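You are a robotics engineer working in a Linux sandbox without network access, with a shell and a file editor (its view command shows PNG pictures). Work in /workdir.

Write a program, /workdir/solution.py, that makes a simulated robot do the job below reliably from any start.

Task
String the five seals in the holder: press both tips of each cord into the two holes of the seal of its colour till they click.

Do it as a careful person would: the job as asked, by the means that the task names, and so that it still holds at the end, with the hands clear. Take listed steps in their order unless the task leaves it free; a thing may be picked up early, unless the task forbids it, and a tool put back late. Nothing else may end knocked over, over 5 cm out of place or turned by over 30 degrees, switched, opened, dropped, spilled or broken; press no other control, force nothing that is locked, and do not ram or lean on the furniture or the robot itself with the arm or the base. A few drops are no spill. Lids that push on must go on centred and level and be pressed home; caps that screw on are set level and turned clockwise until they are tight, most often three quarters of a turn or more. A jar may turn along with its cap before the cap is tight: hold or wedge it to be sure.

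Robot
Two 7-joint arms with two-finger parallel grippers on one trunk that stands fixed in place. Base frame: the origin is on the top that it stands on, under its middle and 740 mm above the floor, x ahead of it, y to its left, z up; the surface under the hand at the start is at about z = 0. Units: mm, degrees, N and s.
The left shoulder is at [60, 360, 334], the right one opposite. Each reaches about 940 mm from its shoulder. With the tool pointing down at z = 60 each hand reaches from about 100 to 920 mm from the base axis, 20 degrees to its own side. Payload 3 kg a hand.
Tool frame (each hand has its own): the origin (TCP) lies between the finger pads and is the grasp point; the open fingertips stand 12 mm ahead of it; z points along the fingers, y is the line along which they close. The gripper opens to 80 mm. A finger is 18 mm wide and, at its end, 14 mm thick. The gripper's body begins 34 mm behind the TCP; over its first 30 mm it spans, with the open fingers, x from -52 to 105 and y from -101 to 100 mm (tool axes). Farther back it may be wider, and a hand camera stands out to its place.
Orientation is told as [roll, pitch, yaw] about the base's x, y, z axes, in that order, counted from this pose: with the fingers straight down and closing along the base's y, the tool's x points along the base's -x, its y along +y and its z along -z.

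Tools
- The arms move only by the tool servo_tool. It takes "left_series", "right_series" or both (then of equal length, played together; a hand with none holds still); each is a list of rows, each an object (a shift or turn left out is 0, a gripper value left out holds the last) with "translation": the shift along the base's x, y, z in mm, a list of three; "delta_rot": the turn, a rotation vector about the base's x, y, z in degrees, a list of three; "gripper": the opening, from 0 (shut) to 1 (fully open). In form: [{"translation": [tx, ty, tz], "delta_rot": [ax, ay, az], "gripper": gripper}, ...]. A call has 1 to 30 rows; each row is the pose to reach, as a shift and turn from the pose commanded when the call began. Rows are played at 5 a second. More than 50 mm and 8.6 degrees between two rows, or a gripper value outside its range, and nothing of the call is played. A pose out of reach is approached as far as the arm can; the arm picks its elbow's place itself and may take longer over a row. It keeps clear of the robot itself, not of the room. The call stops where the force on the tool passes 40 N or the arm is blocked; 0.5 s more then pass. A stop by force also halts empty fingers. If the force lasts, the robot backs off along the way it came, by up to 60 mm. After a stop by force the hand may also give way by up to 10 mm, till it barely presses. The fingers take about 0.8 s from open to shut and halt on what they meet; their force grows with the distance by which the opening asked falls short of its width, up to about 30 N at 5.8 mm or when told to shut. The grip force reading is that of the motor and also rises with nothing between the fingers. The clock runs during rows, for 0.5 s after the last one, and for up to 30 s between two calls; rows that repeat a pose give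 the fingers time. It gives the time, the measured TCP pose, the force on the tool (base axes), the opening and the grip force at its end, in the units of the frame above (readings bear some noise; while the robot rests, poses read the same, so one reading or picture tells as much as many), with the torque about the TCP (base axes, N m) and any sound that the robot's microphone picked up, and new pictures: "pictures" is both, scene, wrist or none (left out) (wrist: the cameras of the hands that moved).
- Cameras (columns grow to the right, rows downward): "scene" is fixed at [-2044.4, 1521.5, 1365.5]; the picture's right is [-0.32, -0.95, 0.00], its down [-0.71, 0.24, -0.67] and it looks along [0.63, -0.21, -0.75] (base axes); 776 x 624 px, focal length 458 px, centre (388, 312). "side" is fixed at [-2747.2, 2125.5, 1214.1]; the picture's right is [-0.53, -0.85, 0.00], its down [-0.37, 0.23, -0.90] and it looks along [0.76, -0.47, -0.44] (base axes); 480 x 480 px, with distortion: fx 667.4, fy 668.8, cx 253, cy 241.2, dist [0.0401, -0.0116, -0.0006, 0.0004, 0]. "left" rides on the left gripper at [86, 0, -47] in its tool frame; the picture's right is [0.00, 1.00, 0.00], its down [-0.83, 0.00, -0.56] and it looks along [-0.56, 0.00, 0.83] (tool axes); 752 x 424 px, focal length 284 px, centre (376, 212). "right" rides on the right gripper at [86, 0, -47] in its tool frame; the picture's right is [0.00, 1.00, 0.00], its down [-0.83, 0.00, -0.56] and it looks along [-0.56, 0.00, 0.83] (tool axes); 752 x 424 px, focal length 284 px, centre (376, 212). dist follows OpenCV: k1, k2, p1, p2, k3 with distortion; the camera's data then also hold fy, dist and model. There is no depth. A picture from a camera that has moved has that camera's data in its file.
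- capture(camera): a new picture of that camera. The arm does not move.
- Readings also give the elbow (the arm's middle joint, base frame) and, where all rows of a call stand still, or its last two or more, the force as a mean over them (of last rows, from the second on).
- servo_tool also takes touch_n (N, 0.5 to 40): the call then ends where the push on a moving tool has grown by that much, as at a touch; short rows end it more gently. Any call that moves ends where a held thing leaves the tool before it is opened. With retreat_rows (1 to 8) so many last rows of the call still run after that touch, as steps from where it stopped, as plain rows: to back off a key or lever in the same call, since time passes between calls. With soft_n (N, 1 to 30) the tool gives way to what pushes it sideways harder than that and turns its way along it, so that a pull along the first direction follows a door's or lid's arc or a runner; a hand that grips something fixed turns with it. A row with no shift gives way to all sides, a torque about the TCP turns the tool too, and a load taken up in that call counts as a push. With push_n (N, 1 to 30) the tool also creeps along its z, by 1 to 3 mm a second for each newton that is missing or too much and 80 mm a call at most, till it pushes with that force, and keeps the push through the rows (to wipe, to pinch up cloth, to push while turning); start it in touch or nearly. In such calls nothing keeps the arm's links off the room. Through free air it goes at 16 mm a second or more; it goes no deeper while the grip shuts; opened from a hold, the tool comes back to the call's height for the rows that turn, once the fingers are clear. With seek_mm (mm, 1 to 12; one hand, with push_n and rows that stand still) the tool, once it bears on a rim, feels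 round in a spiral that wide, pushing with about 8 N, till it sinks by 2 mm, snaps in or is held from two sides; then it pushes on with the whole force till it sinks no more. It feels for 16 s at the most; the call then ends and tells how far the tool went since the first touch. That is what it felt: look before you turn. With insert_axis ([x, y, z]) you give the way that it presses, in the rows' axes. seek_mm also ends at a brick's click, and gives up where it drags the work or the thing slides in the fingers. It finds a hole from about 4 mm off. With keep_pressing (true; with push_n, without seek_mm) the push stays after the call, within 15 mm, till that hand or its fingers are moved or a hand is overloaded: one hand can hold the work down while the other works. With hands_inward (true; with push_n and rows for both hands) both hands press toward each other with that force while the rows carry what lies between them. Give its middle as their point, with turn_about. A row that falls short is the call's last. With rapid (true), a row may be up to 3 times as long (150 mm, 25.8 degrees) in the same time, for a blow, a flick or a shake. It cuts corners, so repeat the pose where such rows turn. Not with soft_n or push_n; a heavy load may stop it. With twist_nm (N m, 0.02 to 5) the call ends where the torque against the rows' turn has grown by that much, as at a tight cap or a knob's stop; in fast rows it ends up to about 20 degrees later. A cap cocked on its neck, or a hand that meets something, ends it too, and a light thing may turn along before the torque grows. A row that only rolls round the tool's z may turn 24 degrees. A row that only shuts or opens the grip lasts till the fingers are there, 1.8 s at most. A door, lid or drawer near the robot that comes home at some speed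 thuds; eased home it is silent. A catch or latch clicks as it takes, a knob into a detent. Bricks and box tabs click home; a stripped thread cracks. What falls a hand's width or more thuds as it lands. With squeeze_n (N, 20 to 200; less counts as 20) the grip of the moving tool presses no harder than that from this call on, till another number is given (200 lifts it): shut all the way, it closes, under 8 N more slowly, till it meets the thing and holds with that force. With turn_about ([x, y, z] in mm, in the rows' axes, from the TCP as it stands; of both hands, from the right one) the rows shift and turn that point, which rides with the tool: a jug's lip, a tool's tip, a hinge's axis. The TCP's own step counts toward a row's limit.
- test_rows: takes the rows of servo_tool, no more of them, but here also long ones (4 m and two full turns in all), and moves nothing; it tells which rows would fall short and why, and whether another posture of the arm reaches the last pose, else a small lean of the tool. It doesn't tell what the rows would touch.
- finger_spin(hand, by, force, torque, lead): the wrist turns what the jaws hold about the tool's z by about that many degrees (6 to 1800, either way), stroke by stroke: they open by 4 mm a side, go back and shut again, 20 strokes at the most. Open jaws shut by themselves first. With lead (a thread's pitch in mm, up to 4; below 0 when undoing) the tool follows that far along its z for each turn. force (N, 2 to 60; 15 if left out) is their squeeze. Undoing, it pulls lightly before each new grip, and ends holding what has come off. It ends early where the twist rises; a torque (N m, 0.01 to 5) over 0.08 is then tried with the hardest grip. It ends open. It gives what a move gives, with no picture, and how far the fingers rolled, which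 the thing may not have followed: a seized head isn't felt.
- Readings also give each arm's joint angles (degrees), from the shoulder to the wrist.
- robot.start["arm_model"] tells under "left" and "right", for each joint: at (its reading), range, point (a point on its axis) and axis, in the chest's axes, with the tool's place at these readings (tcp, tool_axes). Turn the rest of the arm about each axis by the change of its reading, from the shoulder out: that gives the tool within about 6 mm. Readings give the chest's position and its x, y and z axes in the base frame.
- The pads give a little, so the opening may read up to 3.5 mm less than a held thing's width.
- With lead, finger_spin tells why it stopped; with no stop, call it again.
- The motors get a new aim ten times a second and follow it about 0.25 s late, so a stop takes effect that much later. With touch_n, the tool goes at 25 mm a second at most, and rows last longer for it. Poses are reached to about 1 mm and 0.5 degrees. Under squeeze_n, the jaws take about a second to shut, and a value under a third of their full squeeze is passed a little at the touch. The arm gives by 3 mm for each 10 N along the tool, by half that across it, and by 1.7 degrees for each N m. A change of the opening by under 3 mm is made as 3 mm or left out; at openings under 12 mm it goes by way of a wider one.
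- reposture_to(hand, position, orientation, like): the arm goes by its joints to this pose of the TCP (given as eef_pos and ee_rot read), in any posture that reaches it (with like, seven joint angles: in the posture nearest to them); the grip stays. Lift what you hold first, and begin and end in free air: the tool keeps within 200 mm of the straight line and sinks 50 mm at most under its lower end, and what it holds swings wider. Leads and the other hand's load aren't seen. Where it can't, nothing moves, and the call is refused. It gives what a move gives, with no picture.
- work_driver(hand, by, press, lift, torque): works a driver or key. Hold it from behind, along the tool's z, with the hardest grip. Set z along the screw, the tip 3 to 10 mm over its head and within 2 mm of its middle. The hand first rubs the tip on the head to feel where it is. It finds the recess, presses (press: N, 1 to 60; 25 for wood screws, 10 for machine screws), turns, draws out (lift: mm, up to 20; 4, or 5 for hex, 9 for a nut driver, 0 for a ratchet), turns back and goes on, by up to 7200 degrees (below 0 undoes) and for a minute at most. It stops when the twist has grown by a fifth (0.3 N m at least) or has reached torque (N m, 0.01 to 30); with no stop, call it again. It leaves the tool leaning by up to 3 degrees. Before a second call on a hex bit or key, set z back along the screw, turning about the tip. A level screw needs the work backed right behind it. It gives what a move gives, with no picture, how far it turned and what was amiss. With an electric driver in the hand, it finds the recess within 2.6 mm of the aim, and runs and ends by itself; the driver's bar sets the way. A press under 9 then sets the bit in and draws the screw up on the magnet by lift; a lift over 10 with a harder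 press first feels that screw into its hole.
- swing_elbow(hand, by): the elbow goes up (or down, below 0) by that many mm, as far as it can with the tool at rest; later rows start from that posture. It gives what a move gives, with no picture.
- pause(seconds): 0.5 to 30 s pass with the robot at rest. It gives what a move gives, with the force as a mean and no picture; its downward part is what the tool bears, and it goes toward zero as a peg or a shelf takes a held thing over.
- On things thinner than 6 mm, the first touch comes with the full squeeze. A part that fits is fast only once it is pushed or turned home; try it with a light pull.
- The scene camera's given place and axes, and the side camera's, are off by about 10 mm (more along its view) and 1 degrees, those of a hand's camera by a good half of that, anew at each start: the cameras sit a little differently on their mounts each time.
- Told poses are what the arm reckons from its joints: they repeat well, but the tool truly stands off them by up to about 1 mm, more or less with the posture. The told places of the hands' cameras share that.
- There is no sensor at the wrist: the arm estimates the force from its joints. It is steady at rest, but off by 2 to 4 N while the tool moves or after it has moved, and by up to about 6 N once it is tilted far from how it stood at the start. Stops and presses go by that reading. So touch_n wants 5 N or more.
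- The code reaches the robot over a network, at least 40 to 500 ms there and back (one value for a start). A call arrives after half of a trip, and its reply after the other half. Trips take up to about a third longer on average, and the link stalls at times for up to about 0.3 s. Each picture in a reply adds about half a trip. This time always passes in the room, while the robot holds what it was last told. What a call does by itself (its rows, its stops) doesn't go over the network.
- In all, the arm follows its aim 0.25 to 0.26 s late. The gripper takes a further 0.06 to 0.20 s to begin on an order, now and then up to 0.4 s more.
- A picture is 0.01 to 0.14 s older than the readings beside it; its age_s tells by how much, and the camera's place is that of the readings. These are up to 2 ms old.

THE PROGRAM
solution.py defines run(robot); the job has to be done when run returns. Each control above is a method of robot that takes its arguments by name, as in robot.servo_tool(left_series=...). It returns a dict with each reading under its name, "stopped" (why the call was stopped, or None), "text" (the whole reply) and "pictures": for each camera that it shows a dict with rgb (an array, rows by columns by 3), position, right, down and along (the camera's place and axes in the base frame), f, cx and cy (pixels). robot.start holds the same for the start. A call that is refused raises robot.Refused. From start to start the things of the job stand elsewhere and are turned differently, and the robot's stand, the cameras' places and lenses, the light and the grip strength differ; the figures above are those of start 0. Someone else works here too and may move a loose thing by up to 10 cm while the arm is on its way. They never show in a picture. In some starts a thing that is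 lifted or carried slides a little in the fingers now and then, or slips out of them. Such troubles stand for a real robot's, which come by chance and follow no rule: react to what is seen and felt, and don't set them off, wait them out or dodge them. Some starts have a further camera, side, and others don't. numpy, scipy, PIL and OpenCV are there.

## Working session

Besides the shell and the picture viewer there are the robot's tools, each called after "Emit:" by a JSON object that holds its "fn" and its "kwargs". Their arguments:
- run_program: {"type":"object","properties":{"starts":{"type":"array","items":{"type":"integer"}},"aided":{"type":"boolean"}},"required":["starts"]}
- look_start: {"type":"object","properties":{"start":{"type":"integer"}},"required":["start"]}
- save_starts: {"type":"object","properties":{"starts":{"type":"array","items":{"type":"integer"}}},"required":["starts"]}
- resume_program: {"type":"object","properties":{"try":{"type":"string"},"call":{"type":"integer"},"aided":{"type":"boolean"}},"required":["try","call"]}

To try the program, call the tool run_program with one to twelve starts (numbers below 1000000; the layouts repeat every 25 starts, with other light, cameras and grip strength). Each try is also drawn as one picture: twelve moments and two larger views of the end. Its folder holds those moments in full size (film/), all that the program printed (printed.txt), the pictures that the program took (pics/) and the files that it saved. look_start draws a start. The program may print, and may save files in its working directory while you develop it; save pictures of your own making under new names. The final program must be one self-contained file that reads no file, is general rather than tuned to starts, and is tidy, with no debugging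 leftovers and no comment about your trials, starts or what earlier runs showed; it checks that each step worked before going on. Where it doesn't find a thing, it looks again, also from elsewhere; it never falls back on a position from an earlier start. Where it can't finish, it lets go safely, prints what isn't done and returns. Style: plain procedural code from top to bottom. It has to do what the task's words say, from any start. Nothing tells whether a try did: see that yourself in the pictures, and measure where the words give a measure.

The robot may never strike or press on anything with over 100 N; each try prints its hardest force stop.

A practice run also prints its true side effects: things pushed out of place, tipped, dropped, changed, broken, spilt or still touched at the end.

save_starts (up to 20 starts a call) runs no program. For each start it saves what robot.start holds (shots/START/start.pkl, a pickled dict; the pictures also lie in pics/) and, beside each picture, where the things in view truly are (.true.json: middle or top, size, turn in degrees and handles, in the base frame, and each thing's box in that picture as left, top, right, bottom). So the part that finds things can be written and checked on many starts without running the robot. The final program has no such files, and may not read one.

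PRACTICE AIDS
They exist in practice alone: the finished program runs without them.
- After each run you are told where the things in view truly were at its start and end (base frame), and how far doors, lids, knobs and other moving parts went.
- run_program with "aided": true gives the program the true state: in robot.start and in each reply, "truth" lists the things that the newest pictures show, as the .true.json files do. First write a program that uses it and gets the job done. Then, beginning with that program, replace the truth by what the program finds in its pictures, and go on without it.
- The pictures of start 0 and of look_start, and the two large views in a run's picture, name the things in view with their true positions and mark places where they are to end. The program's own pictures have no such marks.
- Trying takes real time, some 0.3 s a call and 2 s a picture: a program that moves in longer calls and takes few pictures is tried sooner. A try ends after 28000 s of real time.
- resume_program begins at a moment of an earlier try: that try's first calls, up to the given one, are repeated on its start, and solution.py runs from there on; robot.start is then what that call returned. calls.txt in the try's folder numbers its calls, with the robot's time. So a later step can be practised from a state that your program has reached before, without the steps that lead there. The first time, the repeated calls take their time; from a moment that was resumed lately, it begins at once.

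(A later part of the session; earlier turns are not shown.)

```bash
cd /workdir && sed -n 1,430p solution.py
```

```text
"""Strings five loop seals: both tips of each cord go into the seal of its colour.

A tip lies on the bench but goes in upright.  So it is taken with the hand leaning
one way and pressed home with the hand leaning the other way.  A tip that cannot be
taken like that is first laid down where it can.  Units are mm, degrees and N.
"""
from contextlib import suppress
from itertools import combinations, islice, permutations, product
from types import SimpleNamespace

import cv2
import numpy as np
from scipy.optimize import least_squares
from scipy.spatial.transform import Rotation

HANDS = ('right', 'left')
SIDE = {'left': 1, 'right': -1}
OTHER = {'left': 'right', 'right': 'left'}
COLOURS = ('red', 'gold', 'blue', 'green', 'white')
UP = np.array([0.0, 0.0, 1.0])

# The arms.
LIMITS = np.array([[-164, 164], [-99, 99], [-164, 164], [38, 174], [-164, 164], [-33, 179], [-209, 119]], float)
UPPER_ARM, FOREARM, ELBOW_OFFSET, WRIST_OFFSET, WRIST_TO_TCP = 316.0, 384.0, 82.5, 88.0, 207.0
FINGERS_DOWN = np.diag([-1.0, 1.0, -1.0])
CAMERA_PLACE, CAMERA_GAZE = np.array([86.0, 0.0, -47.0]), np.array([-0.45, 0.0, 0.89])
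CAMERA_AXES = np.array([[0.0, -0.8269, -0.5623], [1.0, 0.0, 0.0], [0.0, -0.5623, 0.8269]])
MOUNT_SPREAD = np.array([5, 5, 5, 0.7, 0.7, 0.7, 0.4])
FINGER_OUTLINE = [[(10, -1, 13.5), (10, 15, 13.5), (10, -1, -7), (10, 16, -7)],
                  [(12, 6, -4), (12, 17, -4), (13, 12, -40), (13, 36, -40), (13, 31, -18)]]
PARKED = np.array([40.0, -8.0, -58.0, 138.0, 0.0, 45.0, -20.0])
READY = np.array([55.0, -10.0, 0.0, 135.0, 0.0, 55.0, -45.0])

# The things of the job.  Places along a tip count from its middle toward the pin.
BARREL_RADIUS, PIN_RADIUS, CORD_RADIUS = 4.0, 1.8, 1.2
TIP_TAIL, TIP_TAPER, TIP_SHOULDER, TIP_END = -14.5, -8.5, 5.5, 14.5
TINTS = {'red': (0.69, 0.15, 0.16), 'gold': (0.53, 0.37, 0.10), 'blue': (0.16, 0.26, 0.58),
         'green': (0.17, 0.57, 0.26), 'white': (0.35, 0.33, 0.32)}
BARREL_PROFILE = [(TIP_TAIL, 1.8), (TIP_TAPER, BARREL_RADIUS), (TIP_SHOULDER, BARREL_RADIUS)]
PIN_PROFILE = [(TIP_SHOULDER, PIN_RADIUS), (11.5, PIN_RADIUS), (TIP_END, 0.7)]
# A lying tip's pattern: places along and across it, each with a weight for its colour and one for brass.
TIP_MARKS = ([(t, s, 1 / 15, 0) for t in (-9, -6, -3, 0, 3) for s in (-2.5, 0, 2.5)]
             + [(t, k * s, -0.1, 0) for t, s in ((-17, 6), (-12, 6.5), (-6, 7.5), (1, 7.5), (8.5, 4.5), (13, 4.5))
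                for k in (1, -1)]
             + [(t, 0, 0, 0.7 / 3) for t in (8, 10, 12)] + [(-15, 0, 0.15, 0)]
             + [(t, s, 0, -0.15) for t, s in ((18, 0), (20, 0), (17, 3.5), (17, -3.5), (10, 5), (10, -5))])
CORD_LENGTH, PIN_DEPTH = 235.0, 9.0
SEAL_TOP, SEAL_HALF, SEAL_ROUNDING, SEAL_PITCH, HOLE_OFFSET = 54.0, np.array([5.5, 18.0]), 3.0, 80.0, 10.5
HOLDER_HALF, HOLDER_TO_WALL = (23.0, 200.0, 15.0), 700.0
CHART_WIDTH, CHART_HEIGHT, CHART_LEAN = 300.0, 205.0, 30.0
MAP_MIDDLE, MAP_HALF = np.array([220.0, 0.0]), np.array([260.0, 380.0])

# How the work is done.
NARROW, WIDE = 15.0, 40.0
PRESS_GRIP = SimpleNamespace(lean=45, flip=0, skew=0, at=-7.3, opening=NARROW, bare=False)
CARRY_GRIPS = [SimpleNamespace(lean=lean, flip=flip, skew=skew, at=-2.0, opening=NARROW + 0.2 * abs(skew), bare=False)
               for lean in (0, 20, 40, -15, -30) for flip in (0, 180) for skew in (0, 25, -25, 45, -45)]
CORD_GRIPS = [SimpleNamespace(lean=lean, flip=flip, skew=skew, at=0.0, opening=NARROW + 0.3 * abs(skew), bare=True)
              for lean in (0, 25, -25) for flip in (0, 180) for skew in (0, 30, -30, 55, -55)]
PICK_LIFT, PRESS_LIFT = 45.0 * UP, 62.0 * UP
SLACK_SPAN, LOOP_REACH = 170.0, 100.0
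OFF_BENCH, OFF_TANGLE, OVER_SEALS, HANGING_END = CORD_LENGTH + 35, CORD_LENGTH + 120, 215.0, 50.0
ROUTE_SHARES, FREE_HEIGHT, CARRY_HEIGHT = (0, 0.2, 0.8, 1), 125.0, 95.0
PROBES = (0, -1.8, 1.8, -3.6, 3.6)
TIP_FIT, PROUD_LEAD, PLAIN_CROSSING = 0.42, 0.04, 0.25
MOST_STEPS, MOST_SETBACKS = 70, 9
CALIBRATION_VIEWS = [(180, 34, 350, 0), (100, 20, 210, -30), (-170, 0, 220, 60), (-90, 42, 210, -30),
                     (-130, 25, 260, 0), (135, 25, 260, 0), (180, 20, 300, 0)]
ROUND_VIEWS = [(turn, lean) for lean in (0, 27, 50) for turn in (35, -35, 100, -100, 160, -160, 0, 68, -68, 130, -130)]
SURVEY_VIEWS = [(-70, 0, 180, 34, 340), (30, 0, 180, 40, 330), (-100, -130, -150, 30, 240), (-100, 130, 150, 30, 240)]


class Setback(Exception):
    """A step did not work out; the caller looks again and tries anew."""


# ---------------------------------------------------------------- geometry

def unit(v):
    v = np.asarray(v, float)
    return v / np.maximum(np.linalg.norm(v, axis=-1, keepdims=True), 1e-9)


def rot(vector):
    return Rotation.from_rotvec(np.radians(vector)).as_matrix()


def rotvec(matrix):
    return np.degrees(Rotation.from_matrix(matrix).as_rotvec())


def heading(azimuth):
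    a = np.radians(azimuth)
    return np.stack([np.cos(a), np.sin(a), 0 * a], -1)


def azimuth_of(v):
    return np.degrees(np.arctan2(v[1], v[0]))


def leaning(azimuth, lean):
    """Tool axes with the camera on the side of azimuth and the fingers leaning toward it."""
    return rot([0, 0, azimuth + 180.0]) @ rot([0, lean, 0]) @ FINGERS_DOWN


# ---------------------------------------------------------------- kinematics

def shoulder(hand):
    return np.array([60.0, 360.0 * SIDE[hand], 334.0])


def turned(axes, about, angle):
    """A stack of frames, each turned about one of its own axes (radians)."""
    i, j = (about + 1) % 3, (about + 2) % 3
    c, s = np.cos(angle)[:, None], np.sin(angle)[:, None]
    out = axes.copy()
    out[:, :, i] = c * axes[:, :, i] + s * axes[:, :, j]
    out[:, :, j] = c * axes[:, :, j] - s * axes[:, :, i]
    return out


def link_frames(hand, q):
    """Origin and axes of the seven links for a stack of postures; the last is the tool."""
    a = np.radians(np.atleast_2d(q))
    mirror = -SIDE[hand]
    top = np.tile(shoulder(hand), (len(a), 1))
    r1 = turned(np.tile(np.eye(3), (len(a), 1, 1)), 2, mirror * a[:, 0])
    r2 = turned(r1, 1, a[:, 1])
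    r3 = turned(r2, 2, mirror * a[:, 2])
    elbow = top + r3 @ [ELBOW_OFFSET, 0, UPPER_ARM]
    r4 = turned(r3, 1, a[:, 3])
    wrist = elbow + r4 @ [-ELBOW_OFFSET, 0, FOREARM]
    r5 = turned(r4, 2, mirror * a[:, 4])
    r6 = turned(r5, 1, a[:, 5])
    tcp = wrist + r6 @ [-WRIST_OFFSET, 0, WRIST_TO_TCP]
    r7 = turned(r6, 2, mirror * a[:, 6])
    return [(top, r1), (top, r2), (elbow, r3), (elbow, r4), (wrist, r5), (wrist, r6), (tcp, r7)]


def tool_pose(hand, q):
    place, axes = link_frames(hand, q)[-1]
    return place[0], axes[0]


def tool_places(hand, q):
    return link_frames(hand, q)[-1][0]


def joint_room(q):
    return np.minimum(q - LIMITS[:, 0], LIMITS[:, 1] - q)


def postures(hand, place, axes, step=3.0):
    """The elbow-up postures that reach a tool pose, in closed form for a range of last joint angles."""
    mirror = -SIDE[hand]
    q7 = np.radians(np.arange(LIMITS[6, 0] + 4, LIMITS[6, 1] - 4, step))
    r6 = turned(np.tile(axes, (len(q7), 1, 1)), 2, -mirror * q7)
    span = place - r6 @ [-WRIST_OFFSET, 0, WRIST_TO_TCP] - shoulder(hand)
    a, b = np.hypot(UPPER_ARM, ELBOW_OFFSET), np.hypot(FOREARM, ELBOW_OFFSET)
    span6 = np.einsum('nij,ni->nj', r6, span)
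    with np.errstate(invalid='ignore', divide='ignore'):
        q4 = (np.arccos(((span ** 2).sum(1) - a * a - b * b) / (2 * a * b))
              + np.arctan2(ELBOW_OFFSET, UPPER_ARM) + np.arctan2(ELBOW_OFFSET, FOREARM))
        along = ELBOW_OFFSET * np.sin(q4) + UPPER_ARM * np.cos(q4) + FOREARM
        spread = np.arccos(along / np.hypot(span6[:, 0], span6[:, 2]))
    found = []
    for wrist_way in (1, -1):
        q6 = (np.arctan2(-span6[:, 0], span6[:, 2]) + wrist_way * spread + 1.5) % (2 * np.pi) - 1.5
        r5 = turned(r6, 1, -q6)
        span5 = np.einsum('nij,ni->nj', r5, span)
        q5 = np.arctan2(span5[:, 1], -span5[:, 0])
        r3 = turned(turned(r5, 2, -q5), 1, -q4)
        for s in (1, -1):
            q1 = np.arctan2(s * r3[:, 1, 2], s * r3[:, 0, 2])
            q2 = s * np.arccos(np.clip(r3[:, 2, 2], -1, 1))
            q3 = np.arctan2(s * r3[:, 2, 1], -s * r3[:, 2, 0])
            found.append(np.degrees(np.stack([mirror * q1, q2, mirror * q3, q4, mirror * q5, q6, q7], 1)))
    q = np.concatenate(found)
    return q[(joint_room(q) >= 4).all(1) & (np.abs(q[:, 2]) < 95) & (q[:, 0] > -45) & (np.abs(q[:, 1]) < 75)]


def shifted(hand, q, shift, turn=np.zeros(3)):
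    """The postures that a stack of postures ends in when the tool is shifted and turned."""
    start, facing = link_frames(hand, q)[-1]
    for share in (0.25, 0.5, 0.75, 1, 1):
        frames = link_frames(hand, q)
        place, axes = frames[-1]
        spins = np.stack([a[:, :, 1] if k % 2 else -SIDE[hand] * a[:, :, 2] for k, (_, a) in enumerate(frames)], 1)
        levers = place[:, None] - np.stack([frames[k][0] for k in (0, 0, 0, 3, 4, 4, 6)], 1)
        effect = np.dstack([np.cross(spins, levers), 200 * spins])
        error = np.hstack([start + share * shift - place,
                           100 * np.cross(axes, rot(share * turn) @ facing, axis=1).sum(2)])
        pull = np.linalg.solve(effect.transpose(0, 2, 1) @ effect + 25 * np.eye(6), error[..., None])
        q = q + np.degrees(effect @ pull)[..., 0]
    return q


# ---------------------------------------------------------------- clearances

def body_frames(hand, q):
    """The links' frames to hang an arm's shape on: the left arm is the mirror image of the right one."""
    return [(place, axes * [1, -SIDE[hand], 1]) for place, axes in link_frames(hand, q)]


def arm_balls(opening):
    """Balls (link, x, y, z, radius) that cover an arm, its hand, its camera and its fingers."""
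    finger = opening / 2 + 7
    balls = [(1, 0, 80, 0, 60), (1, 0, 30, 70, 60), (1, 0, 0, 160, 60),
             (2, -82, 0, -85, 60), (2, 0, 55, 0, 58), (3, 0, -55, 0, 58), (3, 0, 0, 0, 58), (3, -82, 0, 75, 60),
             (4, 0, 0, -235, 62), (4, 0, 45, -180, 52), (4, 0, 80, -130, 38), (4, 0, 90, -90, 36),
             (4, 0, 95, -50, 38), (4, 0, 45, 0, 52), (4, 0, 82, 0, 52),
             (5, 0, 0, 0, 52), (5, -45, 0, -5, 50), (5, -85, 0, 10, 50), (5, -86, 0, -38, 50), (5, -88, 0, 60, 48),
             (6, 0, -50, -132, 28), (6, 18, -62, -122, 22), (6, -18, -62, -122, 22), (6, 0, 65, -118, 12),
             (6, 0, 93, -112, 14), (6, 0, 0, -95, 33), (6, 26, 0, -120, 22), (6, -26, 0, -120, 22),
             (6, 91, 0, -59, 22), (6, 65, 0, -78, 12), (6, 45, 0, -85, 12)]
    balls += [(6, 0, y, z, 22) for y in (-83, -55, -28, 0, 28, 55, 83) for z in (-85, -52)]
    balls += [(6, -41, y, z, 15) for y in (-8, 8) for z in (-56, -76)]
    balls += [(6, 0, s * (finger + y), z, r) for s in (1, -1) for y, z, r in ((0, 2, 12), (8, -20, 14))]
    return np.array(balls, float)


def box(centre, half, axes=np.eye(3), skin=0.0):
    return np.asarray(centre, float), np.asarray(axes, float), np.asarray(half, float), skin


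def rod(a, b, radius):
    """A capsule, told as a box without width that has a rounded skin."""
    a, b = np.asarray(a, float), np.asarray(b, float)
    z = unit(b - a)
    x = unit(np.cross(z, [0.31, 0.77, 0.55]))
    return (a + b) / 2, np.stack([x, np.cross(z, x), z], 1), np.array([0, 0, np.linalg.norm(b - a) / 2]), radius


def distance_to(solids, points):
    """Signed distance from each point to the nearest of some solids."""
    flat = np.ascontiguousarray(points.reshape(-1, 3).T, np.float32)
    nearest = np.full(flat.shape[1], 1e4, np.float32)
    for centre, axes, half, skin in solids:
        d = np.abs(np.float32(axes.T) @ flat - np.float32(centre @ axes)[:, None]) - np.float32(half)[:, None]
        out = np.maximum(d, 0)
        gap = np.sqrt((out * out).sum(0)) + np.minimum(d.max(0), 0) - np.float32(skin)
        np.minimum(nearest, gap, out=nearest)
    return nearest.reshape(points.shape[:-1]).astype(float)


def base_solids(hand, spare=0):
    x, y, z = shoulder(hand)
    return [rod([x, y, 0], [x, y, 70], 102), rod([x, y, 0], [x, y, z], 62 + spare), box([x - 70, y, 60], [85, 98, 60])]


def mast_solids():
    return [rod([0, 0, 100], [-160, 0, 900], 30), rod([0, 0, -10], [0, 0, 20], 54), box([-14, 0, 96], [86, 25, 6])]


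def bench_solids():
    """The bench top, the wall behind it, and the room left for the stores at the back of the bench."""
    return [box([300, 0, -100], [2000, 2000, 100]), box([740, 0, 500], [100, 2000, 1000]),
            box([545, 600, 0], [105, 230, 110]), box([545, -600, 0], [100, 240, 175])]


def end_wall_solids(holder_y):
    """The wall at the bench's right end; the robot's stand shifts along the bench, the holder does not."""
    return [box([300, holder_y - HOLDER_TO_WALL - 300, 500], [2000, 300, 1000])]


def chart_solids(foot, azimuth, half_width):
    """A board that leans back from the middle of its lower edge, and the stand behind it."""
    flat = rot([0, 0, azimuth])
    board = flat @ rot([0, CHART_LEAN, 0])
    return [box(foot + board @ [8, 0, CHART_HEIGHT / 2], [10, half_width, CHART_HEIGHT / 2 + 2], board),
            box(foot + flat @ [125, 0, 90], [25, half_width, 90], flat)]


def idle_arm_solids(hand, q):
    frames = [(place[0], axes[0]) for place, axes in body_frames(hand, q)]
    parts = [(0, (0, -80, 0), (0, 80, 0), 60), (0, (0, 0, -120), (0, -70, -20), 60), (1, (0, 60, 30), (0, 0, 230), 66),
             (2, (0, -60, 0), (0, 60, 0), 66), (3, (0, 0, 0), (-82, 0, 90), 70), (4, (0, 0, -260), (0, 70, 0), 74),
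             (5, (0, 0, 0), (-88, 0, -20), 68), (6, (0, 0, -220), (0, 0, -40), 60),
             (6, (0, -70, -80), (0, 70, -80), 62), (6, (0, 0, -80), (91, 0, -59), 30)]
    return [rod(frames[k][0] + frames[k][1] @ a, frames[k][0] + frames[k][1] @ b, r) for k, a, b, r in parts]


def job_solids(job):
    """The holder, the seals, the chart and the tips that stand in the seals."""
    standing = [holes[k] for colour, holes in job.holes.items() for k in job.filled[colour]]
    return sum(job.things.values(), []) + [rod(hole, hole + 17 * UP, BARREL_RADIUS + 0.5) for hole in standing]


def fast_colours(job, but):
    """The cords, but for one, that have a tip in their seal.  A finger that hooks one would tear it out."""
    return [colour for colour in job.holes if job.filled[colour] and colour != but]


def loop_solids(job, but):
    """The room in which the fast cords, but for one, may hang."""
    return [box(job.holes[colour].mean(0) - 4 * UP, [38, 38, 0], skin=57) for colour in fast_colours(job, but)]


def surroundings(job, hand, other_posture=PARKED):
    """All that one arm has to keep clear of, apart from itself."""
    other = OTHER[hand]
    return (bench_solids() + mast_solids() + base_solids(other, 40) + idle_arm_solids(other, other_posture)
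            + job_solids(job))


def clearances(hand, q, solids, opening):
    """For a stack of postures, how far each ball of the arm is from the solids and from the arm's own links."""
    balls = arm_balls(opening)
    frames = body_frames(hand, q)
    link, radius = balls[:, 0].astype(int), balls[:, 4]
    centres = np.concatenate([frames[k][0][:, None] + balls[link == k, 1:4] @ frames[k][1].transpose(0, 2, 1)
                              for k in range(1, 7)], 1)
    gap = distance_to(solids, centres)
    gap[:, link >= 4] = np.minimum(gap[:, link >= 4], distance_to(base_solids(hand), centres[:, link >= 4]))
    own = [(0, link >= 4, SHOULDER_SOLIDS), (4, (link == 6) & (balls[:, 3] > -100), FOREARM_SOLIDS)]
    for k, chosen, parts in own:
        local = (centres[:, chosen] - frames[k][0][:, None]) @ frames[k][1]
        gap[:, chosen] = np.minimum(gap[:, chosen], distance_to(parts, local))
    return gap - radius


SHOULDER_SOLIDS = [rod((0, -80, 0), (0, 80, 0), 60), rod((0, 0, -120), (0, -70, -20), 60)]
FOREARM_SOLIDS = [rod((0, 0, 0), (0, 80, 0), 48), rod((0, 85, 0), (0, 70, -200), 36)]


# ---------------------------------------------------------------- planning a way

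def loop_gaps(hand, q, loops):
    places = tool_places(hand, q)
    return np.reshape([distance_to([loop], places) for loop in loops], (-1, len(q))).T


def shortfalls(way, q, slack):
    """By how much each posture of a stack misses each demand of a way; slack widens the demands."""
    gap = clearances(way.hand, q, way.solids, way.opening)
    return np.hstack([way.gap + slack * way.more_gap - gap, 3 * (way.room + 3 * slack - joint_room(q)),
                      0.6 * (way.loop_gap + 10 * slack - loop_gaps(way.hand, q, way.loops))])


def is_clear(way, a, b, grace=0):
    q = np.linspace(a, b, int(np.abs(b - a).max() / 1.5) + 2)
    return shortfalls(way, q, 0).max() <= grace


def relaxed(way, q):
    """Bends a chain of postures toward its route and away from whatever is too near, and keeps it short."""
    n = len(q) - 2
    chain = np.kron(2.3 * np.eye(n) - np.eye(n, k=1) - np.eye(n, k=-1), np.eye(7))
    nudges = np.vstack([np.zeros(7), 0.3 * np.eye(7)])
    stations = (np.arange(4 * n + 4) + 0.5) / 4
    blend = np.maximum(1 - np.abs(stations[:, None] - np.arange(n + 2)), 0)
    slack = np.minimum(np.minimum(stations, stations[::-1]), 1)[:, None]
    aims = np.stack([np.interp(stations / (n + 1), ROUTE_SHARES, column) for column in way.route.T], 1)
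    for count in range(45):
        faults = np.maximum(shortfalls(way, blend @ q, slack), 0).sum(1)
        worst = 4 * np.arange(n + 1) + (faults.reshape(-1, 4) + [0, 1, 0, 0]).argmax(1)
        trials = ((blend[worst] @ q)[:, None] + nudges).reshape(-1, 7)
        miss = shortfalls(way, trials, np.repeat(slack[worst], 8, 0)).reshape(n + 1, 8, -1)
        stray = tool_places(way.hand, trials).reshape(n + 1, 8, 3) - aims[worst, None]
        tautness = 0.3 if way.carrying else np.where(stray[:, :1] * UP < 0, 0.2, 0.01)
        miss = np.dstack([miss * (miss[:, :1] > 0), tautness * stray])
        slope = (miss[:, 1:] - miss[:, :1]) / 0.3
        share = blend[worst, 1:-1]
        stiffness = np.einsum('sa,sb,sij->aibj', share, share, slope @ slope.transpose(0, 2, 1), optimize=True)
        pull = 2 * q[1:-1] - q[:-2] - q[2:] + 0.5 * share.T @ np.einsum('sik,sk->si', slope, miss[:, 0])
        step = -np.linalg.solve(chain + 0.5 * stiffness.reshape(7 * n, 7 * n), pull.ravel()).reshape(n, 7)
        q[1:-1] += step * min(0.7 if count < 25 else 0.3, 8 / (np.abs(step).max() + 1e-9))
        if np.abs(step).max() < 0.5:
            break
    return q


def is_one_move(way, q):
    """Whether the arm may go from the first of some postures to the last by its joints in one call."""
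    place = tool_places(way.hand, np.linspace(q[0], q[-1], len(q)))
    stray = place - tool_places(way.hand, q)
    bulge = np.linalg.norm(place - np.linspace(place[0], place[-1], len(q)), axis=1).max()
    dip = min(place[0, 2], place[-1, 2]) - place[:, 2].min()
    stride, leeway = (80, 20) if way.carrying else (120, 150)
    return (np.abs(q[-1] - q[0]).max() <= stride and np.linalg.norm(stray, axis=1).max() < leeway
            and stray[:, 2].min() > -25 and bulge < 110 and dip < 30 and is_clear(way, q[0], q[-1]))


def fewest_moves(way, q):
    stops, i = [], 0
    while i < len(q) - 1:
        i = next((j for j in range(len(q) - 1, i, -1) if is_one_move(way, q[i:j + 1])), None)
        if i is None:
            return None
        stops.append(q[i])
    return stops


def new_way(job, hand, start, goal, corners):
    """The demands on a way between two postures.

    A tip is carried by way of two corners; an empty hand stays over the cords."""
    ends, opening = np.array([start, goal]), job.now[hand + '_opening']
    solids = surroundings(job, hand, joints(job, OTHER[hand]))
    gap = clearances(hand, ends, solids, opening).min(0)
    loops = loop_solids(job, job.held and job.held.colour)
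    a, b = tool_places(hand, ends)
    route = a + np.outer(ROUTE_SHARES, b - a)
    route[1:3] = np.maximum(route[1:3], [-np.inf, -np.inf, FREE_HEIGHT]) if corners is None else corners
    return SimpleNamespace(hand=hand, solids=solids, opening=opening, route=route, carrying=corners is not None,
                           gap=np.minimum(gap - 2, 14.0), more_gap=np.clip(gap - 10, 5, 14),
                           loops=loops, loop_gap=np.minimum(loop_gaps(hand, ends, loops).min(0) - 4, 12 + opening / 2),
                           room=np.minimum(joint_room(ends).min(0) - 0.1, 3.0))


def plan_way(way, start, goal, dice, detour):
    """The postures to stop at from start to goal, by the shortest way that is clear or by a detour, or None."""
    middle = (start + goal) / 2
    least = int(np.linalg.norm(np.diff(way.route, axis=0), axis=1).sum() / 50)
    for attempt in range(detour, detour + 7):
        via = np.append(READY[:6], middle[6]) + (attempt > 1) * dice.normal(0, 22, 7) if attempt else middle
        legs = [np.linspace(a, b, max(int(np.abs(b - a).max() / 11) + 4, least))
                for a, b in ((start, via), (via, goal))]
        failed = attempt - detour
        lenient = SimpleNamespace(**dict(vars(way), gap=np.minimum(way.gap, way.gap * max(1 - 0.2 * failed, 0.5)),
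                                         loop_gap=way.loop_gap - 8 * failed))
        stops = fewest_moves(lenient, relaxed(way, np.vstack([legs[0], legs[1][1:]])))
        if stops:
            return stops
    return None


# ---------------------------------------------------------------- moving

def note(job, reply):
```

```bash
cd /workdir && sed -n 430,968p solution.py
```

```text
def note(job, reply):
    job.now.update(reply)
    heard = str(reply.get('heard'))
    job.clicked |= 'snap' in heard or 'click' in heard
    job.popped |= 'pop' in heard
    return reply


def joints(job, hand):
    return np.array(job.now[hand + '_joint angles'], float)


def pose(job, hand):
    turn = Rotation.from_euler('xyz', job.now[hand + '_ee_rot'], degrees=True).as_matrix()
    return np.array(job.now[hand + '_eef_pos'], float), turn @ FINGERS_DOWN


def play(job, hand, rows, **options):
    try:
        return note(job, job.robot.servo_tool(**{hand + '_series': rows}, **options))
    except job.robot.Refused as refusal:
        raise Setback('a move was refused') from refusal


def glide(job, hand, place, axes=None, stride=12.0, **options):
    """Moves the tool in a straight line, by stride mm a row."""
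    here, facing = pose(job, hand)
    shift, turn = place - here, np.zeros(3) if axes is None else rotvec(axes @ facing.T)
    n = int(np.clip(np.ceil(max(np.linalg.norm(shift) / stride, np.linalg.norm(turn) / 6)), 1, 30))
    rows = [{'translation': (shift * k / n).tolist(), 'delta_rot': (turn * k / n).tolist()} for k in range(1, n + 1)]
    return play(job, hand, rows, **options)


def glide_freely(job, hand, place, axes=None, stride=12.0):
    reply = glide(job, hand, place, axes, stride)
    if reply['stopped'] or np.linalg.norm(pose(job, hand)[0] - place) > 4:
        raise Setback('the hand fell short of its aim')


def can_glide(job, hand, place, axes):
    """Whether the arm, apart from its fingers, stays clear on a straight way to a tool pose."""
    here, facing = pose(job, hand)
    shift, turn = place - here, rotvec(axes @ facing.T)
    q = np.vstack([shifted(hand, joints(job, hand)[None], share * shift, share * turn) for share in (0.35, 0.7, 1)])
    return joint_room(q).min() > 3 and clearances(hand, q, surroundings(job, hand), NARROW)[:, :-4].min() > 4


def set_fingers(job, hand, opening):
    return play(job, hand, [{'gripper': opening / 80}])


def swing_to(job, hand, q):
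    """Moves an arm by its joints; tells whether it took the order."""
    place, axes = tool_pose(hand, q)
    angles = Rotation.from_matrix(axes @ FINGERS_DOWN).as_euler('xyz', degrees=True)
    try:
        reply = note(job, job.robot.reposture_to(hand=hand, position=place.tolist(), orientation=angles.tolist(),
                                                 like=q.tolist()))
    except job.robot.Refused:
        return False
    if reply['stopped']:
        raise Setback('the arm was stopped on its way')
    return True


def travel(job, hand, goal, corners=None):
    """Takes an arm to a posture through free air, and plans anew where it strays from the way or refuses it."""
    stops, refusals = [], 0
    while refusals < 8:
        q = joints(job, hand)
        way = new_way(job, hand, q, goal, corners)
        if not stops or not is_clear(way, q, stops[0], 3):
            stops = plan_way(way, q, goal, job.dice, int(refusals) // 2)
            refusals += 0.25
        if not stops:
            break
        if swing_to(job, hand, stops[0]):
            stops.pop(0)
            if not stops:
                return
        elif np.abs(goal - q).max() < 15 and can_glide(job, hand, *tool_pose(hand, goal)):
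            return glide_freely(job, hand, *tool_pose(hand, goal))
        else:
            refusals += 1
            if not swing_to(job, hand, (q + stops[0]) / 2):
                stops, refusals = [], refusals + 1
    job.barred[hand].append(goal)
    raise Setback('the arm finds no way to its next posture')


def best_posture(hand, place, axes, solids, opening, near, least_gap=15.0):
    """A posture for a tool pose that has room to move and lies near another one, or None."""
    q = postures(hand, place, axes)
    if not len(q):
        return None
    gap = clearances(hand, q, solids, opening).min(1)
    merit = np.minimum(gap, 30) + np.minimum(joint_room(q).min(1), 15) - 0.15 * np.linalg.norm(q - near, axis=1)
    best = np.argmax(merit - 1000 * (gap < least_gap))
    return q[best] if gap[best] >= least_gap else None


def view_pose(target, azimuth, lean, distance):
    """The tool pose whose camera sees a target in the middle of the part of its picture that the fingers leave."""
    axes = leaning(azimuth, lean)
    return np.asarray(target, float) - axes @ (CAMERA_PLACE + distance * CAMERA_GAZE), axes


def reach(job, hand, place, axes, opening, lift, least_gap=4.0):
    """How an arm best hovers at lift from a tool pose so that it can glide there, or None."""
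    solids = surroundings(job, hand)
    high = postures(hand, place + lift, axes)
    if not len(high):
        return None
    low = shifted(hand, high, -lift)
    gap = np.minimum(clearances(hand, high, solids, opening) - 3, clearances(hand, low, solids, opening))[:, :-4]
    room = np.minimum(joint_room(high), joint_room(low)).min(1)
    merit = (np.minimum(gap.min(1), 15) + 0.5 * np.minimum(gap[:, :15].min(1), 40) + np.minimum(room, 15)
             - 0.04 * np.linalg.norm((high - READY)[:, :6], axis=1) - 0.6 * np.clip(25 - high[:, 5], 0, 30)
             - 6 * (np.abs(high[:, 5]) < 9) - 0.2 * np.maximum(10 - high[:, 0], 0) - 0.7 * np.maximum(70 - low[:, 3], 0)
             - 1000 * ((gap.min(1) < least_gap) | (room < 4)))
    for barred in job.barred[hand]:
        merit -= 30 * (np.abs(high - barred).max(1) < 18)
    best = merit.argmax()
    if merit[best] < -500:
        return None
    return SimpleNamespace(hand=hand, place=place, axes=axes, opening=opening, lift=lift,
                           hover=high[best], merit=merit[best])


# ---------------------------------------------------------------- pictures

def new_shot(picture, place, axes, opening, mount):
    """A picture in colours that count from the bench's grey, with the tool pose that it was taken from."""
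    rgb = np.asarray(picture['rgb'], np.float32)
    sample = rgb[::4, ::4].reshape(-1, 3) + 1
    light = sample.mean(1, keepdims=True)
    rgb = rgb / (np.median(sample / light, 0) * np.median(light))
    return SimpleNamespace(rgb=rgb, place=place, axes=axes, mount=mount, opening=opening,
                           f=picture['f'], middle=np.array([picture['cx'], picture['cy']]) - 0.5)


def look(job, hand):
    note(job, job.robot.pause(seconds=0.5))
    picture = job.robot.capture(camera=hand)['pictures'][hand]
    job.last_shot[hand] = new_shot(picture, *pose(job, hand), job.now[hand + '_opening'], job.mount[hand])
    return job.last_shot[hand]


def camera_of(shot):
    """Place and axes of a shot's camera; mount holds the shift and turn by which it sits off its told place."""
    eye = shot.place + shot.axes @ (CAMERA_PLACE + shot.mount[:3])
    return eye, shot.axes @ CAMERA_AXES @ rot(shot.mount[3:])


def pixels_of(shot, points):
    eye, axes = camera_of(shot)
    local = (points - eye) @ axes
    return shot.middle + shot.f * local[..., :2] / np.maximum(local[..., 2:], 1e-3)


def across_view(shot, point):
    return unit(np.cross(UP, point - camera_of(shot)[0]))


def in_sight(shot):
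    """The mask of the pixels that the fingers do not cover."""
    mask = np.ones(shot.rgb.shape[:2], np.uint8)
    for side in (1, -1):
        for part in FINGER_OUTLINE:
            corners = np.array([(x, side * (shot.opening / 2 + y), z) for half, y, z in part for x in (-half, half)])
            pixels = pixels_of(shot, shot.place + corners @ shot.axes.T)
            cv2.fillConvexPoly(mask, cv2.convexHull(np.int32(np.round(pixels))), 0)
    return mask


def level_grid(middle, half, height, step):
    x, y = (np.arange(-h, h + step / 2, step) + m for m, h in zip(middle[:2], half))
    return np.stack(np.broadcast_arrays(x[:, None], y[None, :], float(height)), -1)


def sampled(shot, picture, points):
    """The values of a picture, or of a map made from it, at a grid of points in the room."""
    pixels = np.float32(np.clip(pixels_of(shot, points), -9, 9999))
    return cv2.remap(picture, pixels[..., 0], pixels[..., 1], cv2.INTER_LINEAR)


def disc(radius, step, hollow=-9.0):
    n = int(radius / step) + 1
    r = step * np.hypot(*np.mgrid[-n:n + 1, -n:n + 1])
    weight = np.clip((radius - r) / step + 0.5, 0, 1) * np.clip((r - hollow) / step + 0.5, 0, 1)
    return np.float32(weight / weight.sum())


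def peaks(score, least, apart):
    top = (score >= cv2.dilate(score, np.ones((2 * apart + 1,) * 2))) & (score > least)
    found = np.argwhere(top)
    return found[np.argsort(-score[top])]


# ---------------------------------------------------------------- seals

def holes_in(shot, middle, half):
    """The dark round spots at the height of the seals' tops within some area."""
    step = 0.5
    grid = level_grid(middle, half, SEAL_TOP, step)
    value = sampled(shot, shot.rgb * in_sight(shot)[..., None], grid).max(2)
    inner = cv2.filter2D(value, -1, disc(1.6, step))
    soft = cv2.GaussianBlur(value, (0, 0), 1.2)
    around = np.min([np.roll(soft, np.int32(np.round(heading(a)[:2] * 4.1 / step)), (0, 1))
                     for a in range(0, 360, 30)], 0)
    rim, core = (cv2.filter2D(value, -1, shape) for shape in (disc(3.8, step, 2.6), disc(2.6, step)))
    depth = cv2.GaussianBlur(rim - core, (0, 0), 1)
    holes = []
    for i, j in peaks(np.float32(depth * (around > 1.2 * inner + 0.08)), 0.05, 6)[:60]:
        patch = depth[i - 1:i + 2, j - 1:j + 2]
        if patch.shape == (3, 3):
            slip = [(p[2] - p[0]) / max(4 * p[1] - 2 * p[0] - 2 * p[2], 1e-6) for p in (patch[:, 1], patch[1])]
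            holes.append(grid[i, j] + step * np.append(np.clip(slip, -1, 1), 0))
    return holes


def colour_name(rgb):
    tint = rgb / rgb.sum()
    return min(COLOURS, key=lambda colour: np.linalg.norm(tint - TINTS[colour]))


def seals_in(shot, middle, half):
    """The seals that show both their holes, each as the two holes' places, by colour."""
    holes = holes_in(shot, middle, half)
    best = {}
    for a in holes:
        for b in holes:
            if b[1] - a[1] > HOLE_OFFSET and abs(np.linalg.norm(b - a) / (2 * HOLE_OFFSET) - 1) < 0.12:
                across = np.cross(UP, unit(b - a))
                between = np.array([[a + t * (b - a) + s * across for t in (0.25, 0.4, 0.5, 0.6, 0.75)]
                                    for s in (-2, 0, 2)])
                beside = np.array([[(a + b) / 2 + s * across for s in (-10, 10)]])
                top, off = sampled(shot, shot.rgb, between).reshape(-1, 3), sampled(shot, shot.rgb, beside)
                value = top.max(1)
                flaw = value.std() / value.mean() + 0.3 * off.max(2).min() / value.mean()
                colour = colour_name(top.mean(0))
                if flaw < best.get(colour, (0.3,))[0]:
                    best[colour] = flaw, np.array([a, b])
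    return {colour: pair for colour, (_, pair) in best.items()}


def fit_mount(shots, sightings):
    """Finds how a camera sits on its hand from the holes seen in differently turned shots; gives the holes."""
    mount = shots[0].mount
    colours = [colour for colour in COLOURS if any(colour in seen for seen in sightings)]
    first = [np.median([seen[colour] for seen in sightings if colour in seen], 0) for colour in colours]
    marks = [(shot, colours.index(colour), pixels_of(shot, pair))
             for shot, seen in zip(shots, sightings) for colour, pair in seen.items()]

    def holes_of(x):
        return np.dstack([x[7:].reshape(-1, 2, 2), np.full((len(colours), 2), SEAL_TOP + x[6])])

    def misfit(x):
        mount[:] = x[:6]
        holes = holes_of(x)
        errors = [(pixels_of(shot, holes[k]) - seen).ravel() / 0.6 for shot, k, seen in marks]
        return np.concatenate([x[:7] / MOUNT_SPREAD] + errors)

    x = np.concatenate([mount, [0], np.array(first)[..., :2].ravel()])
    for loss in ('soft_l1', 'cauchy'):
        x = least_squares(misfit, x, loss=loss, f_scale=3).x
    error = np.abs(misfit(x)[7:]).reshape(-1, 4).max(1) * 0.6
    return dict(zip(colours, holes_of(x))), error


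# ---------------------------------------------------------------- the chart

def chart_points(foot, azimuth, across, up):
    """Places on the chart's board; foot and azimuth may be stacks."""
    back, side = heading(azimuth)[..., None, :], heading(azimuth + 90)[..., None, :]
    slope = np.sin(np.radians(CHART_LEAN)) * back + np.cos(np.radians(CHART_LEAN)) * UP
    return foot[..., None, :] + np.asarray(across)[:, None] * side + np.asarray(up)[:, None] * slope


def find_chart(shots, front):
    """The middle of the chart's lower edge and the way that it leans, from its bright outline, or None."""
    n, half = 14, CHART_WIDTH / 2
    rim = np.array([(a, 0, 0, 1) for a in np.linspace(8 - half, half - 8, 2 * n)]
                   + [(s * half, u, -s, 0) for s in (1, -1) for u in np.linspace(10, 130, n)])
    lights = [in_sight(shot) * (9 + np.log(np.maximum(cv2.GaussianBlur(shot.rgb.min(2), (0, 0), 1), 1)))
              for shot in shots]

    def contrast(guess, width):
        total = 0
        bands = [chart_points(guess * [1, 1, 0], guess[:, 2], *(rim[:, :2] + r * rim[:, 2:]).T)
                 for r in (width, -width)]
        for shot, light in zip(shots, lights):
            inside, outside = (sampled(shot, light, band) for band in bands)
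            total += np.where(np.minimum(inside, outside) > 8.9, np.clip(inside - outside, -0.3, 0.3), 0).mean(1)
        return total / len(shots)

    guess = np.mgrid[front:500:7, -300:301:8, -40:41:3].reshape(3, -1).T.astype(float)
    score = np.concatenate([contrast(part, 6) for part in np.array_split(guess, 12)])
    guess = guess[score.argmax()] + np.mgrid[-8:9:2, -10:11:2, -4:5].reshape(3, -1).T
    score = contrast(guess, 3)
    best = guess[score.argmax()]
    return (best * [1, 1, 0], best[2]) if score.max() > 0.08 else None


# ---------------------------------------------------------------- cords and tips

def inks(rgb, ground):
    """How much of each cord's colour, and of brass, the pixels hold; ground is the brightness around them."""
    light = rgb.mean(-1)
    chroma = (rgb - light[..., None]) / (3 * light[..., None] + 0.3)
    hues = np.float32([TINTS[colour] for colour in COLOURS[:4]]) - np.float32(1 / 3)
    amount = chroma @ np.float32(unit(hues)).T
    nearest = amount.argmax(-1)
    ink = {colour: np.clip(1.7 * amount[..., k] / np.linalg.norm(hues[k]) - 0.25, 0, 1) * (nearest == k)
           for k, colour in enumerate(COLOURS[:4])}
    ink['brass'] = np.clip(amount[..., 1] / 0.09 - 0.25, 0, 1) * (nearest == 1)
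    ink['white'] = np.clip((light / (ground + 0.05) - 1.15) / 0.55, 0, 1) * np.clip(2.5 - amount.max(-1) / 0.03, 0, 1)
    return ink


def ground_of(light):
    return cv2.medianBlur(np.uint8(np.clip(100 * light, 0, 255)), 31) / np.float32(100)


def hidden_by(shot, solids, mask):
    """Clears the pixels of a mask that some boxes cover."""
    signs = np.mgrid[-1:2:2, -1:2:2, -1:2:2].reshape(3, -1).T
    eye, view = camera_of(shot)
    for centre, axes, half, _ in solids:
        corners = centre + (signs * half) @ axes.T
        if ((corners - eye) @ view[:, 2]).min() > 5:
            cv2.fillConvexPoly(mask, cv2.convexHull(np.int32(np.round(pixels_of(shot, corners)))), 0)
    return mask


def ink_maps(shot, grid, screens):
    """The inks on a level grid with a step of 1 mm, leaving out what lies behind the fingers or some boxes."""
    rgb = sampled(shot, shot.rgb, grid)
    seen = sampled(shot, np.float32(hidden_by(shot, screens, in_sight(shot))), grid) > 0.99
    ground = ground_of(np.where(seen, rgb.mean(2), 1))
    return {name: np.float32(ink * seen) for name, ink in inks(rgb, ground).items()}


def breaks_in(ink):
    """Where a line on a map of ink is broken for a short way, as by a cord that lies across it."""
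    soft = cv2.GaussianBlur(ink, (0, 0), 0.7)
    lines = [np.min([np.roll(soft, np.int32(np.round(t * heading(azimuth)[:2])), (0, 1)) for t in (-10, -7, 7, 10)], 0)
             for azimuth in range(0, 180, 10)]
    return np.maximum(np.max(lines, 0) - soft, 0)


def has_moved(before, after):
    """Whether, on each of two maps of ink, a good stretch of cord lies far from any on the other."""
    return all(((one > 0.4) & (cv2.dilate(other, np.ones((25, 25))) < 0.25)).sum() > 80
               for one, other in ((before, after), (after, before)))


def best_match(ink, grid, colour, cell):
    """Where near a cell, and how turned, the pattern of a tip fits the inks best."""
    along, across, of_colour, of_brass = np.float32(TIP_MARKS).T
    trials = np.mgrid[-5:9, -1:2, 0:360:10].reshape(3, -1).T
    ahead, aside = heading(trials[:, 2])[:, None, :2], heading(trials[:, 2] + 90)[:, None, :2]
    spots = np.float32(cell + (trials[:, :1] + along)[..., None] * ahead + (trials[:, 1:2] + across)[..., None] * aside)
    score = (cv2.remap(ink[colour], spots[..., 1], spots[..., 0], cv2.INTER_LINEAR) @ of_colour
             + cv2.remap(ink['brass'], spots[..., 1], spots[..., 0], cv2.INTER_LINEAR) @ of_brass)
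    t, s, azimuth = trials[score.argmax()]
    centre = grid[tuple(cell)] + t * heading(azimuth) + s * heading(azimuth + 90)
    return SimpleNamespace(colour=colour, centre=centre, way=heading(azimuth), score=score.max())


def tips_on(ink, grid, colour):
    """The tips of one colour on a map of inks, the likeliest first."""
    cells, kept = peaks(cv2.GaussianBlur(ink[colour], (0, 0), 2.8), 0.5, 3)[:40], []
    for tip in sorted((best_match(ink, grid, colour, cell) for cell in cells), key=lambda tip: -tip.score):
        if tip.score > 0.7 and all(np.linalg.norm(barrel_of(tip) - barrel_of(other)) > 7 for other in kept):
            kept.append(tip)
    return kept


def thin_lines(shot):
    """For each colour, a map of the thin lines of it in a shot."""
    ink, brush = inks(shot.rgb, ground_of(shot.rgb.mean(2))), np.uint8(disc(3.2, 1) > 0)
    thin = {colour: cv2.morphologyEx(np.float32(ink[colour]), cv2.MORPH_TOPHAT, brush) for colour in COLOURS}
    return {colour: cv2.GaussianBlur(thin[colour] * in_sight(shot), (0, 0), 1) for colour in COLOURS}


def cord_at(shots, colour, points):
    """How plainly some shots, all but one of them and three at least, show a cord at a grid of points in the room."""
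    values = np.array([sampled(shot, shot.lines[colour], points) for shot in shots])
    return values.sum(0) * ((values > 0.2).sum(0) >= max(len(shots) - 1, 3))


def stretches_in(shots, colour, middle, solids):
    """The straight stretches of a cord round a place and clear of some solids.

    They are told like tips, each with the points of the cords that crowd it."""
    for shot in shots:
        shot.lines = thin_lines(shot)
    room = middle * [1, 1, 0] + np.mgrid[-70:70:1.5, -70:70:1.5, 1:90:1.5].reshape(3, -1, 60).T
    others = np.vstack([room[cord_at(shots, other, room) > 0] for other in COLOURS if other != colour])
    plainness = cord_at(shots, colour, room)
    cloud = room[plainness > 0][np.argsort(-plainness[plainness > 0])]
    ways = np.array([direction(azimuth, pitch) for azimuth in range(0, 180, 8) for pitch in range(-88, 89, 8)])
    pixels = np.array([pixels_of(shot, cloud) for shot in shots])
    left, explained, stretches = distance_to(solids, cloud) > 0, False, []
    while left.any():
        centre = cloud[left.argmax()]
        lines = cord_at(shots, colour, centre + ways[:, None] * np.arange(-8, 9, 2)[:, None])
        way, line = ways[lines.mean(1).argmax()], lines[lines.mean(1).argmax()]
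        if line.mean() > 0.7 * line.max():
            offsets = cloud - centre
            astray = np.linalg.norm(np.cross(offsets, way), axis=1) > 4 + np.linalg.norm(offsets, axis=1) / 2
            crowd = np.vstack([others, cloud[astray][::5]])
            stretches.append(SimpleNamespace(colour=colour, centre=centre, way=way, crowd=crowd))
        explained |= np.linalg.norm(pixels - pixels[:, [left.argmax()]], axis=2) < 7
        left &= (np.linalg.norm(cloud - centre, axis=1) > 7) & (explained.sum(0) < 2)
    return stretches


def barrel_of(tip):
    return tip.centre - 3 * tip.way


def outline_gap(shot, pixels, centre, way, profile):
    """How far pixels lie outside the picture of a round, convex part of a tip."""
    fan = heading(np.arange(0, 360, 15.0))[:, :2]
    side = unit(np.cross(way, [0.01, 0.02, 1]))
    ring = fan @ [side, np.cross(way, side)]
    outline = pixels_of(shot, np.concatenate([centre + t * way + r * ring for t, r in profile]))
    ahead = unit(outline[-len(fan):].mean(0) - outline[:len(fan)].mean(0))
    normals = (fan @ [ahead, ahead[::-1] * [-1, 1]]).T
    return (pixels @ normals - (outline @ normals).max(0)).max(1)


def patch_round(shot, centre, way, profile):
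    """The visible pixels within the picture of a round body, with their inks."""
    rows, columns = np.nonzero(in_sight(shot))
    pixels = np.stack([columns, rows], 1)
    pixels = pixels[np.abs(pixels - pixels_of(shot, centre)).max(1) < 100]
    pixels = pixels[outline_gap(shot, pixels, centre, way, profile) < 0]
    if len(pixels) < 100:
        raise Setback('the tip is out of sight')
    rgb = shot.rgb[pixels[:, 1], pixels[:, 0]]
    return SimpleNamespace(shot=shot, pixels=pixels, ink=inks(rgb, np.percentile(rgb.mean(1), 40)))


def covered_by(patch, centre, way):
    """How far a tip's barrel and its pin would cover each pixel of a patch."""
    barrel, pin = (0.5 - 0.5 * np.tanh(outline_gap(patch.shot, patch.pixels, centre, way, profile))
                   for profile in (BARREL_PROFILE, PIN_PROFILE))
    return barrel, pin * (1 - barrel)


def mismatch(patch, colour, centre, way):
    barrel, pin = covered_by(patch, centre, way)
    if colour == 'gold':
        return barrel + 0.7 * pin - patch.ink['gold']
    return np.concatenate([barrel - patch.ink[colour], 0.7 * (pin - patch.ink['brass'])])


def direction(azimuth, pitch):
    return np.cos(np.radians(pitch)) * heading(azimuth) + np.sin(np.radians(pitch)) * UP


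def fit_tip(shots, tip):
    """Refines the place and direction of a tip till its outline fits some shots."""
    x = np.append(tip.centre, [azimuth_of(tip.way), 0])
    for _ in range(2):
        patches = [patch_round(shot, x[:3], direction(*x[3:]), [(-13, 7), (-9, 9), (8, 9), (19, 5)]) for shot in shots]

        def misfit(x):
            errors = [mismatch(patch, tip.colour, x[:3], direction(*x[3:])) for patch in patches]
            return np.concatenate(errors + [x[4:] / 20])

        x = least_squares(misfit, x, x_scale=[1, 1, 1, 5, 5], loss='soft_l1', f_scale=0.4, max_nfev=20).x
    return SimpleNamespace(colour=tip.colour, centre=x[:3], way=direction(*x[3:]))


def lowest_of(centre, way):
    """The height of the lowest point of a tip."""
    return centre[2] + min(t * way[2] - r * np.hypot(*way[:2]) for t, r in BARREL_PROFILE + PIN_PROFILE)


def slide_in(shots, held):
    """How far a held tip has slid along itself and aside, from the edges that all of some shots show round its pin."""
    step = 0.25
    t, s = np.mgrid[-4:25:step, -7:7:step]
    points = held.centre + t[..., None] * held.way + s[..., None] * np.array([0, 1, 0])
    views = [sampled(shot, shot.rgb, shot.place + points @ shot.axes.T) for shot in shots]
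    slopes = np.array([np.gradient(cv2.GaussianBlur(np.log(view + 0.15), (0, 0), 1), step, axis=(0, 1))
                       for view in views])
    along, across = np.minimum(np.linalg.norm(slopes, axis=-1), 0.6).min(0)
    brass = np.min([inks(view, 1)['brass'] for view in views], 0)
    slides = np.mgrid[-7:7.1:step, -2:2.1:step].reshape(2, -1).T

    def mean_at(values, marks):
        both_sides = [(a, k * b) for a, b in marks for k in (1, -1)]
        cells = np.int32(np.round((slides[:, None] + both_sides - [t[0, 0], s[0, 0]]) / step))
        return values[cells[..., 0], cells[..., 1]].mean(1)

    pin = mean_at(brass, [(a, 0.6) for a in (6.5, 8, 9.5, 11, 12.5)])
    flanks = [(a, PIN_RADIUS) for a in (6.5, 8, 9.5, 11)] + [(12.5, 1.4), (13.7, 0.9), (3.5, 4), (4.5, 4)]
    score = (mean_at(across, flanks)
             + mean_at(along, [(TIP_SHOULDER, 2.6), (TIP_SHOULDER, 3.3), (TIP_END, 0)]) * 0.6
             + pin * 0.4 - np.linalg.norm(slides, axis=1) * 0.01)
    return slides[score.argmax()], pin[score.argmax()]


def standing_fits(shot, hole):
    """How well the edges in a low shot fit a tip that is home in a hole, and one that stands out of it."""
    step = 0.25
    up, aside = np.mgrid[-4:34:step, -10:10:step]
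    view = sampled(shot, shot.rgb, hole + up[..., None] * UP + aside[..., None] * across_view(shot, hole))
    rise, run = np.gradient(cv2.GaussianBlur(np.log(view + 0.15), (0, 0), 1), step, axis=(0, 1))
    lift, shift, lean = np.mgrid[-0.5:8.1:0.5, -2.5:2.6:step, -0.06:0.07:0.03]
    taper = TIP_SHOULDER - TIP_TAPER
    marks = [(height, BARREL_RADIUS, 0) for height in (1.5, 2.5, 3.5, 5, 7, 9, 11, 12, 13)]
    marks += [(taper + t, BARREL_RADIUS - 0.37 * t, 20) for t in range(1, 6)]
    marks += [(-0.7, radius, 90) for radius in (2, 3.2)]
    fit = 0
    for (height, radius, slant), side in product(marks, (1, -1)):
        out, high = heading(slant)[:2] * [side, 1]
        across, along = (np.linalg.norm(slope, axis=-1) + 0.01
                         for slope in (out * run + high * rise, out * rise - high * run))
        row, column = np.int32(np.round([(lift + height - up[0, 0]) / step,
                                         (shift + lean * height + side * radius - aside[0, 0]) / step]))
        fit = fit + (np.maximum(across - along, 0) / np.sqrt(across))[row, column] / (2 * len(marks))
    return fit[lift <= 1.5].max(), fit[lift >= 3].max()


def crossing(a, b, through_a, through_b):
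    """Where two lines of sight come nearest each other, and how near."""
    u, v = unit(through_a - a), unit(through_b - b)
    s, t = np.linalg.lstsq(np.stack([u, -v], 1), b - a, rcond=None)[0]
    return (a + s * u + b + t * v) / 2, np.linalg.norm(a + s * u - b - t * v)


# ---------------------------------------------------------------- finding the things
```

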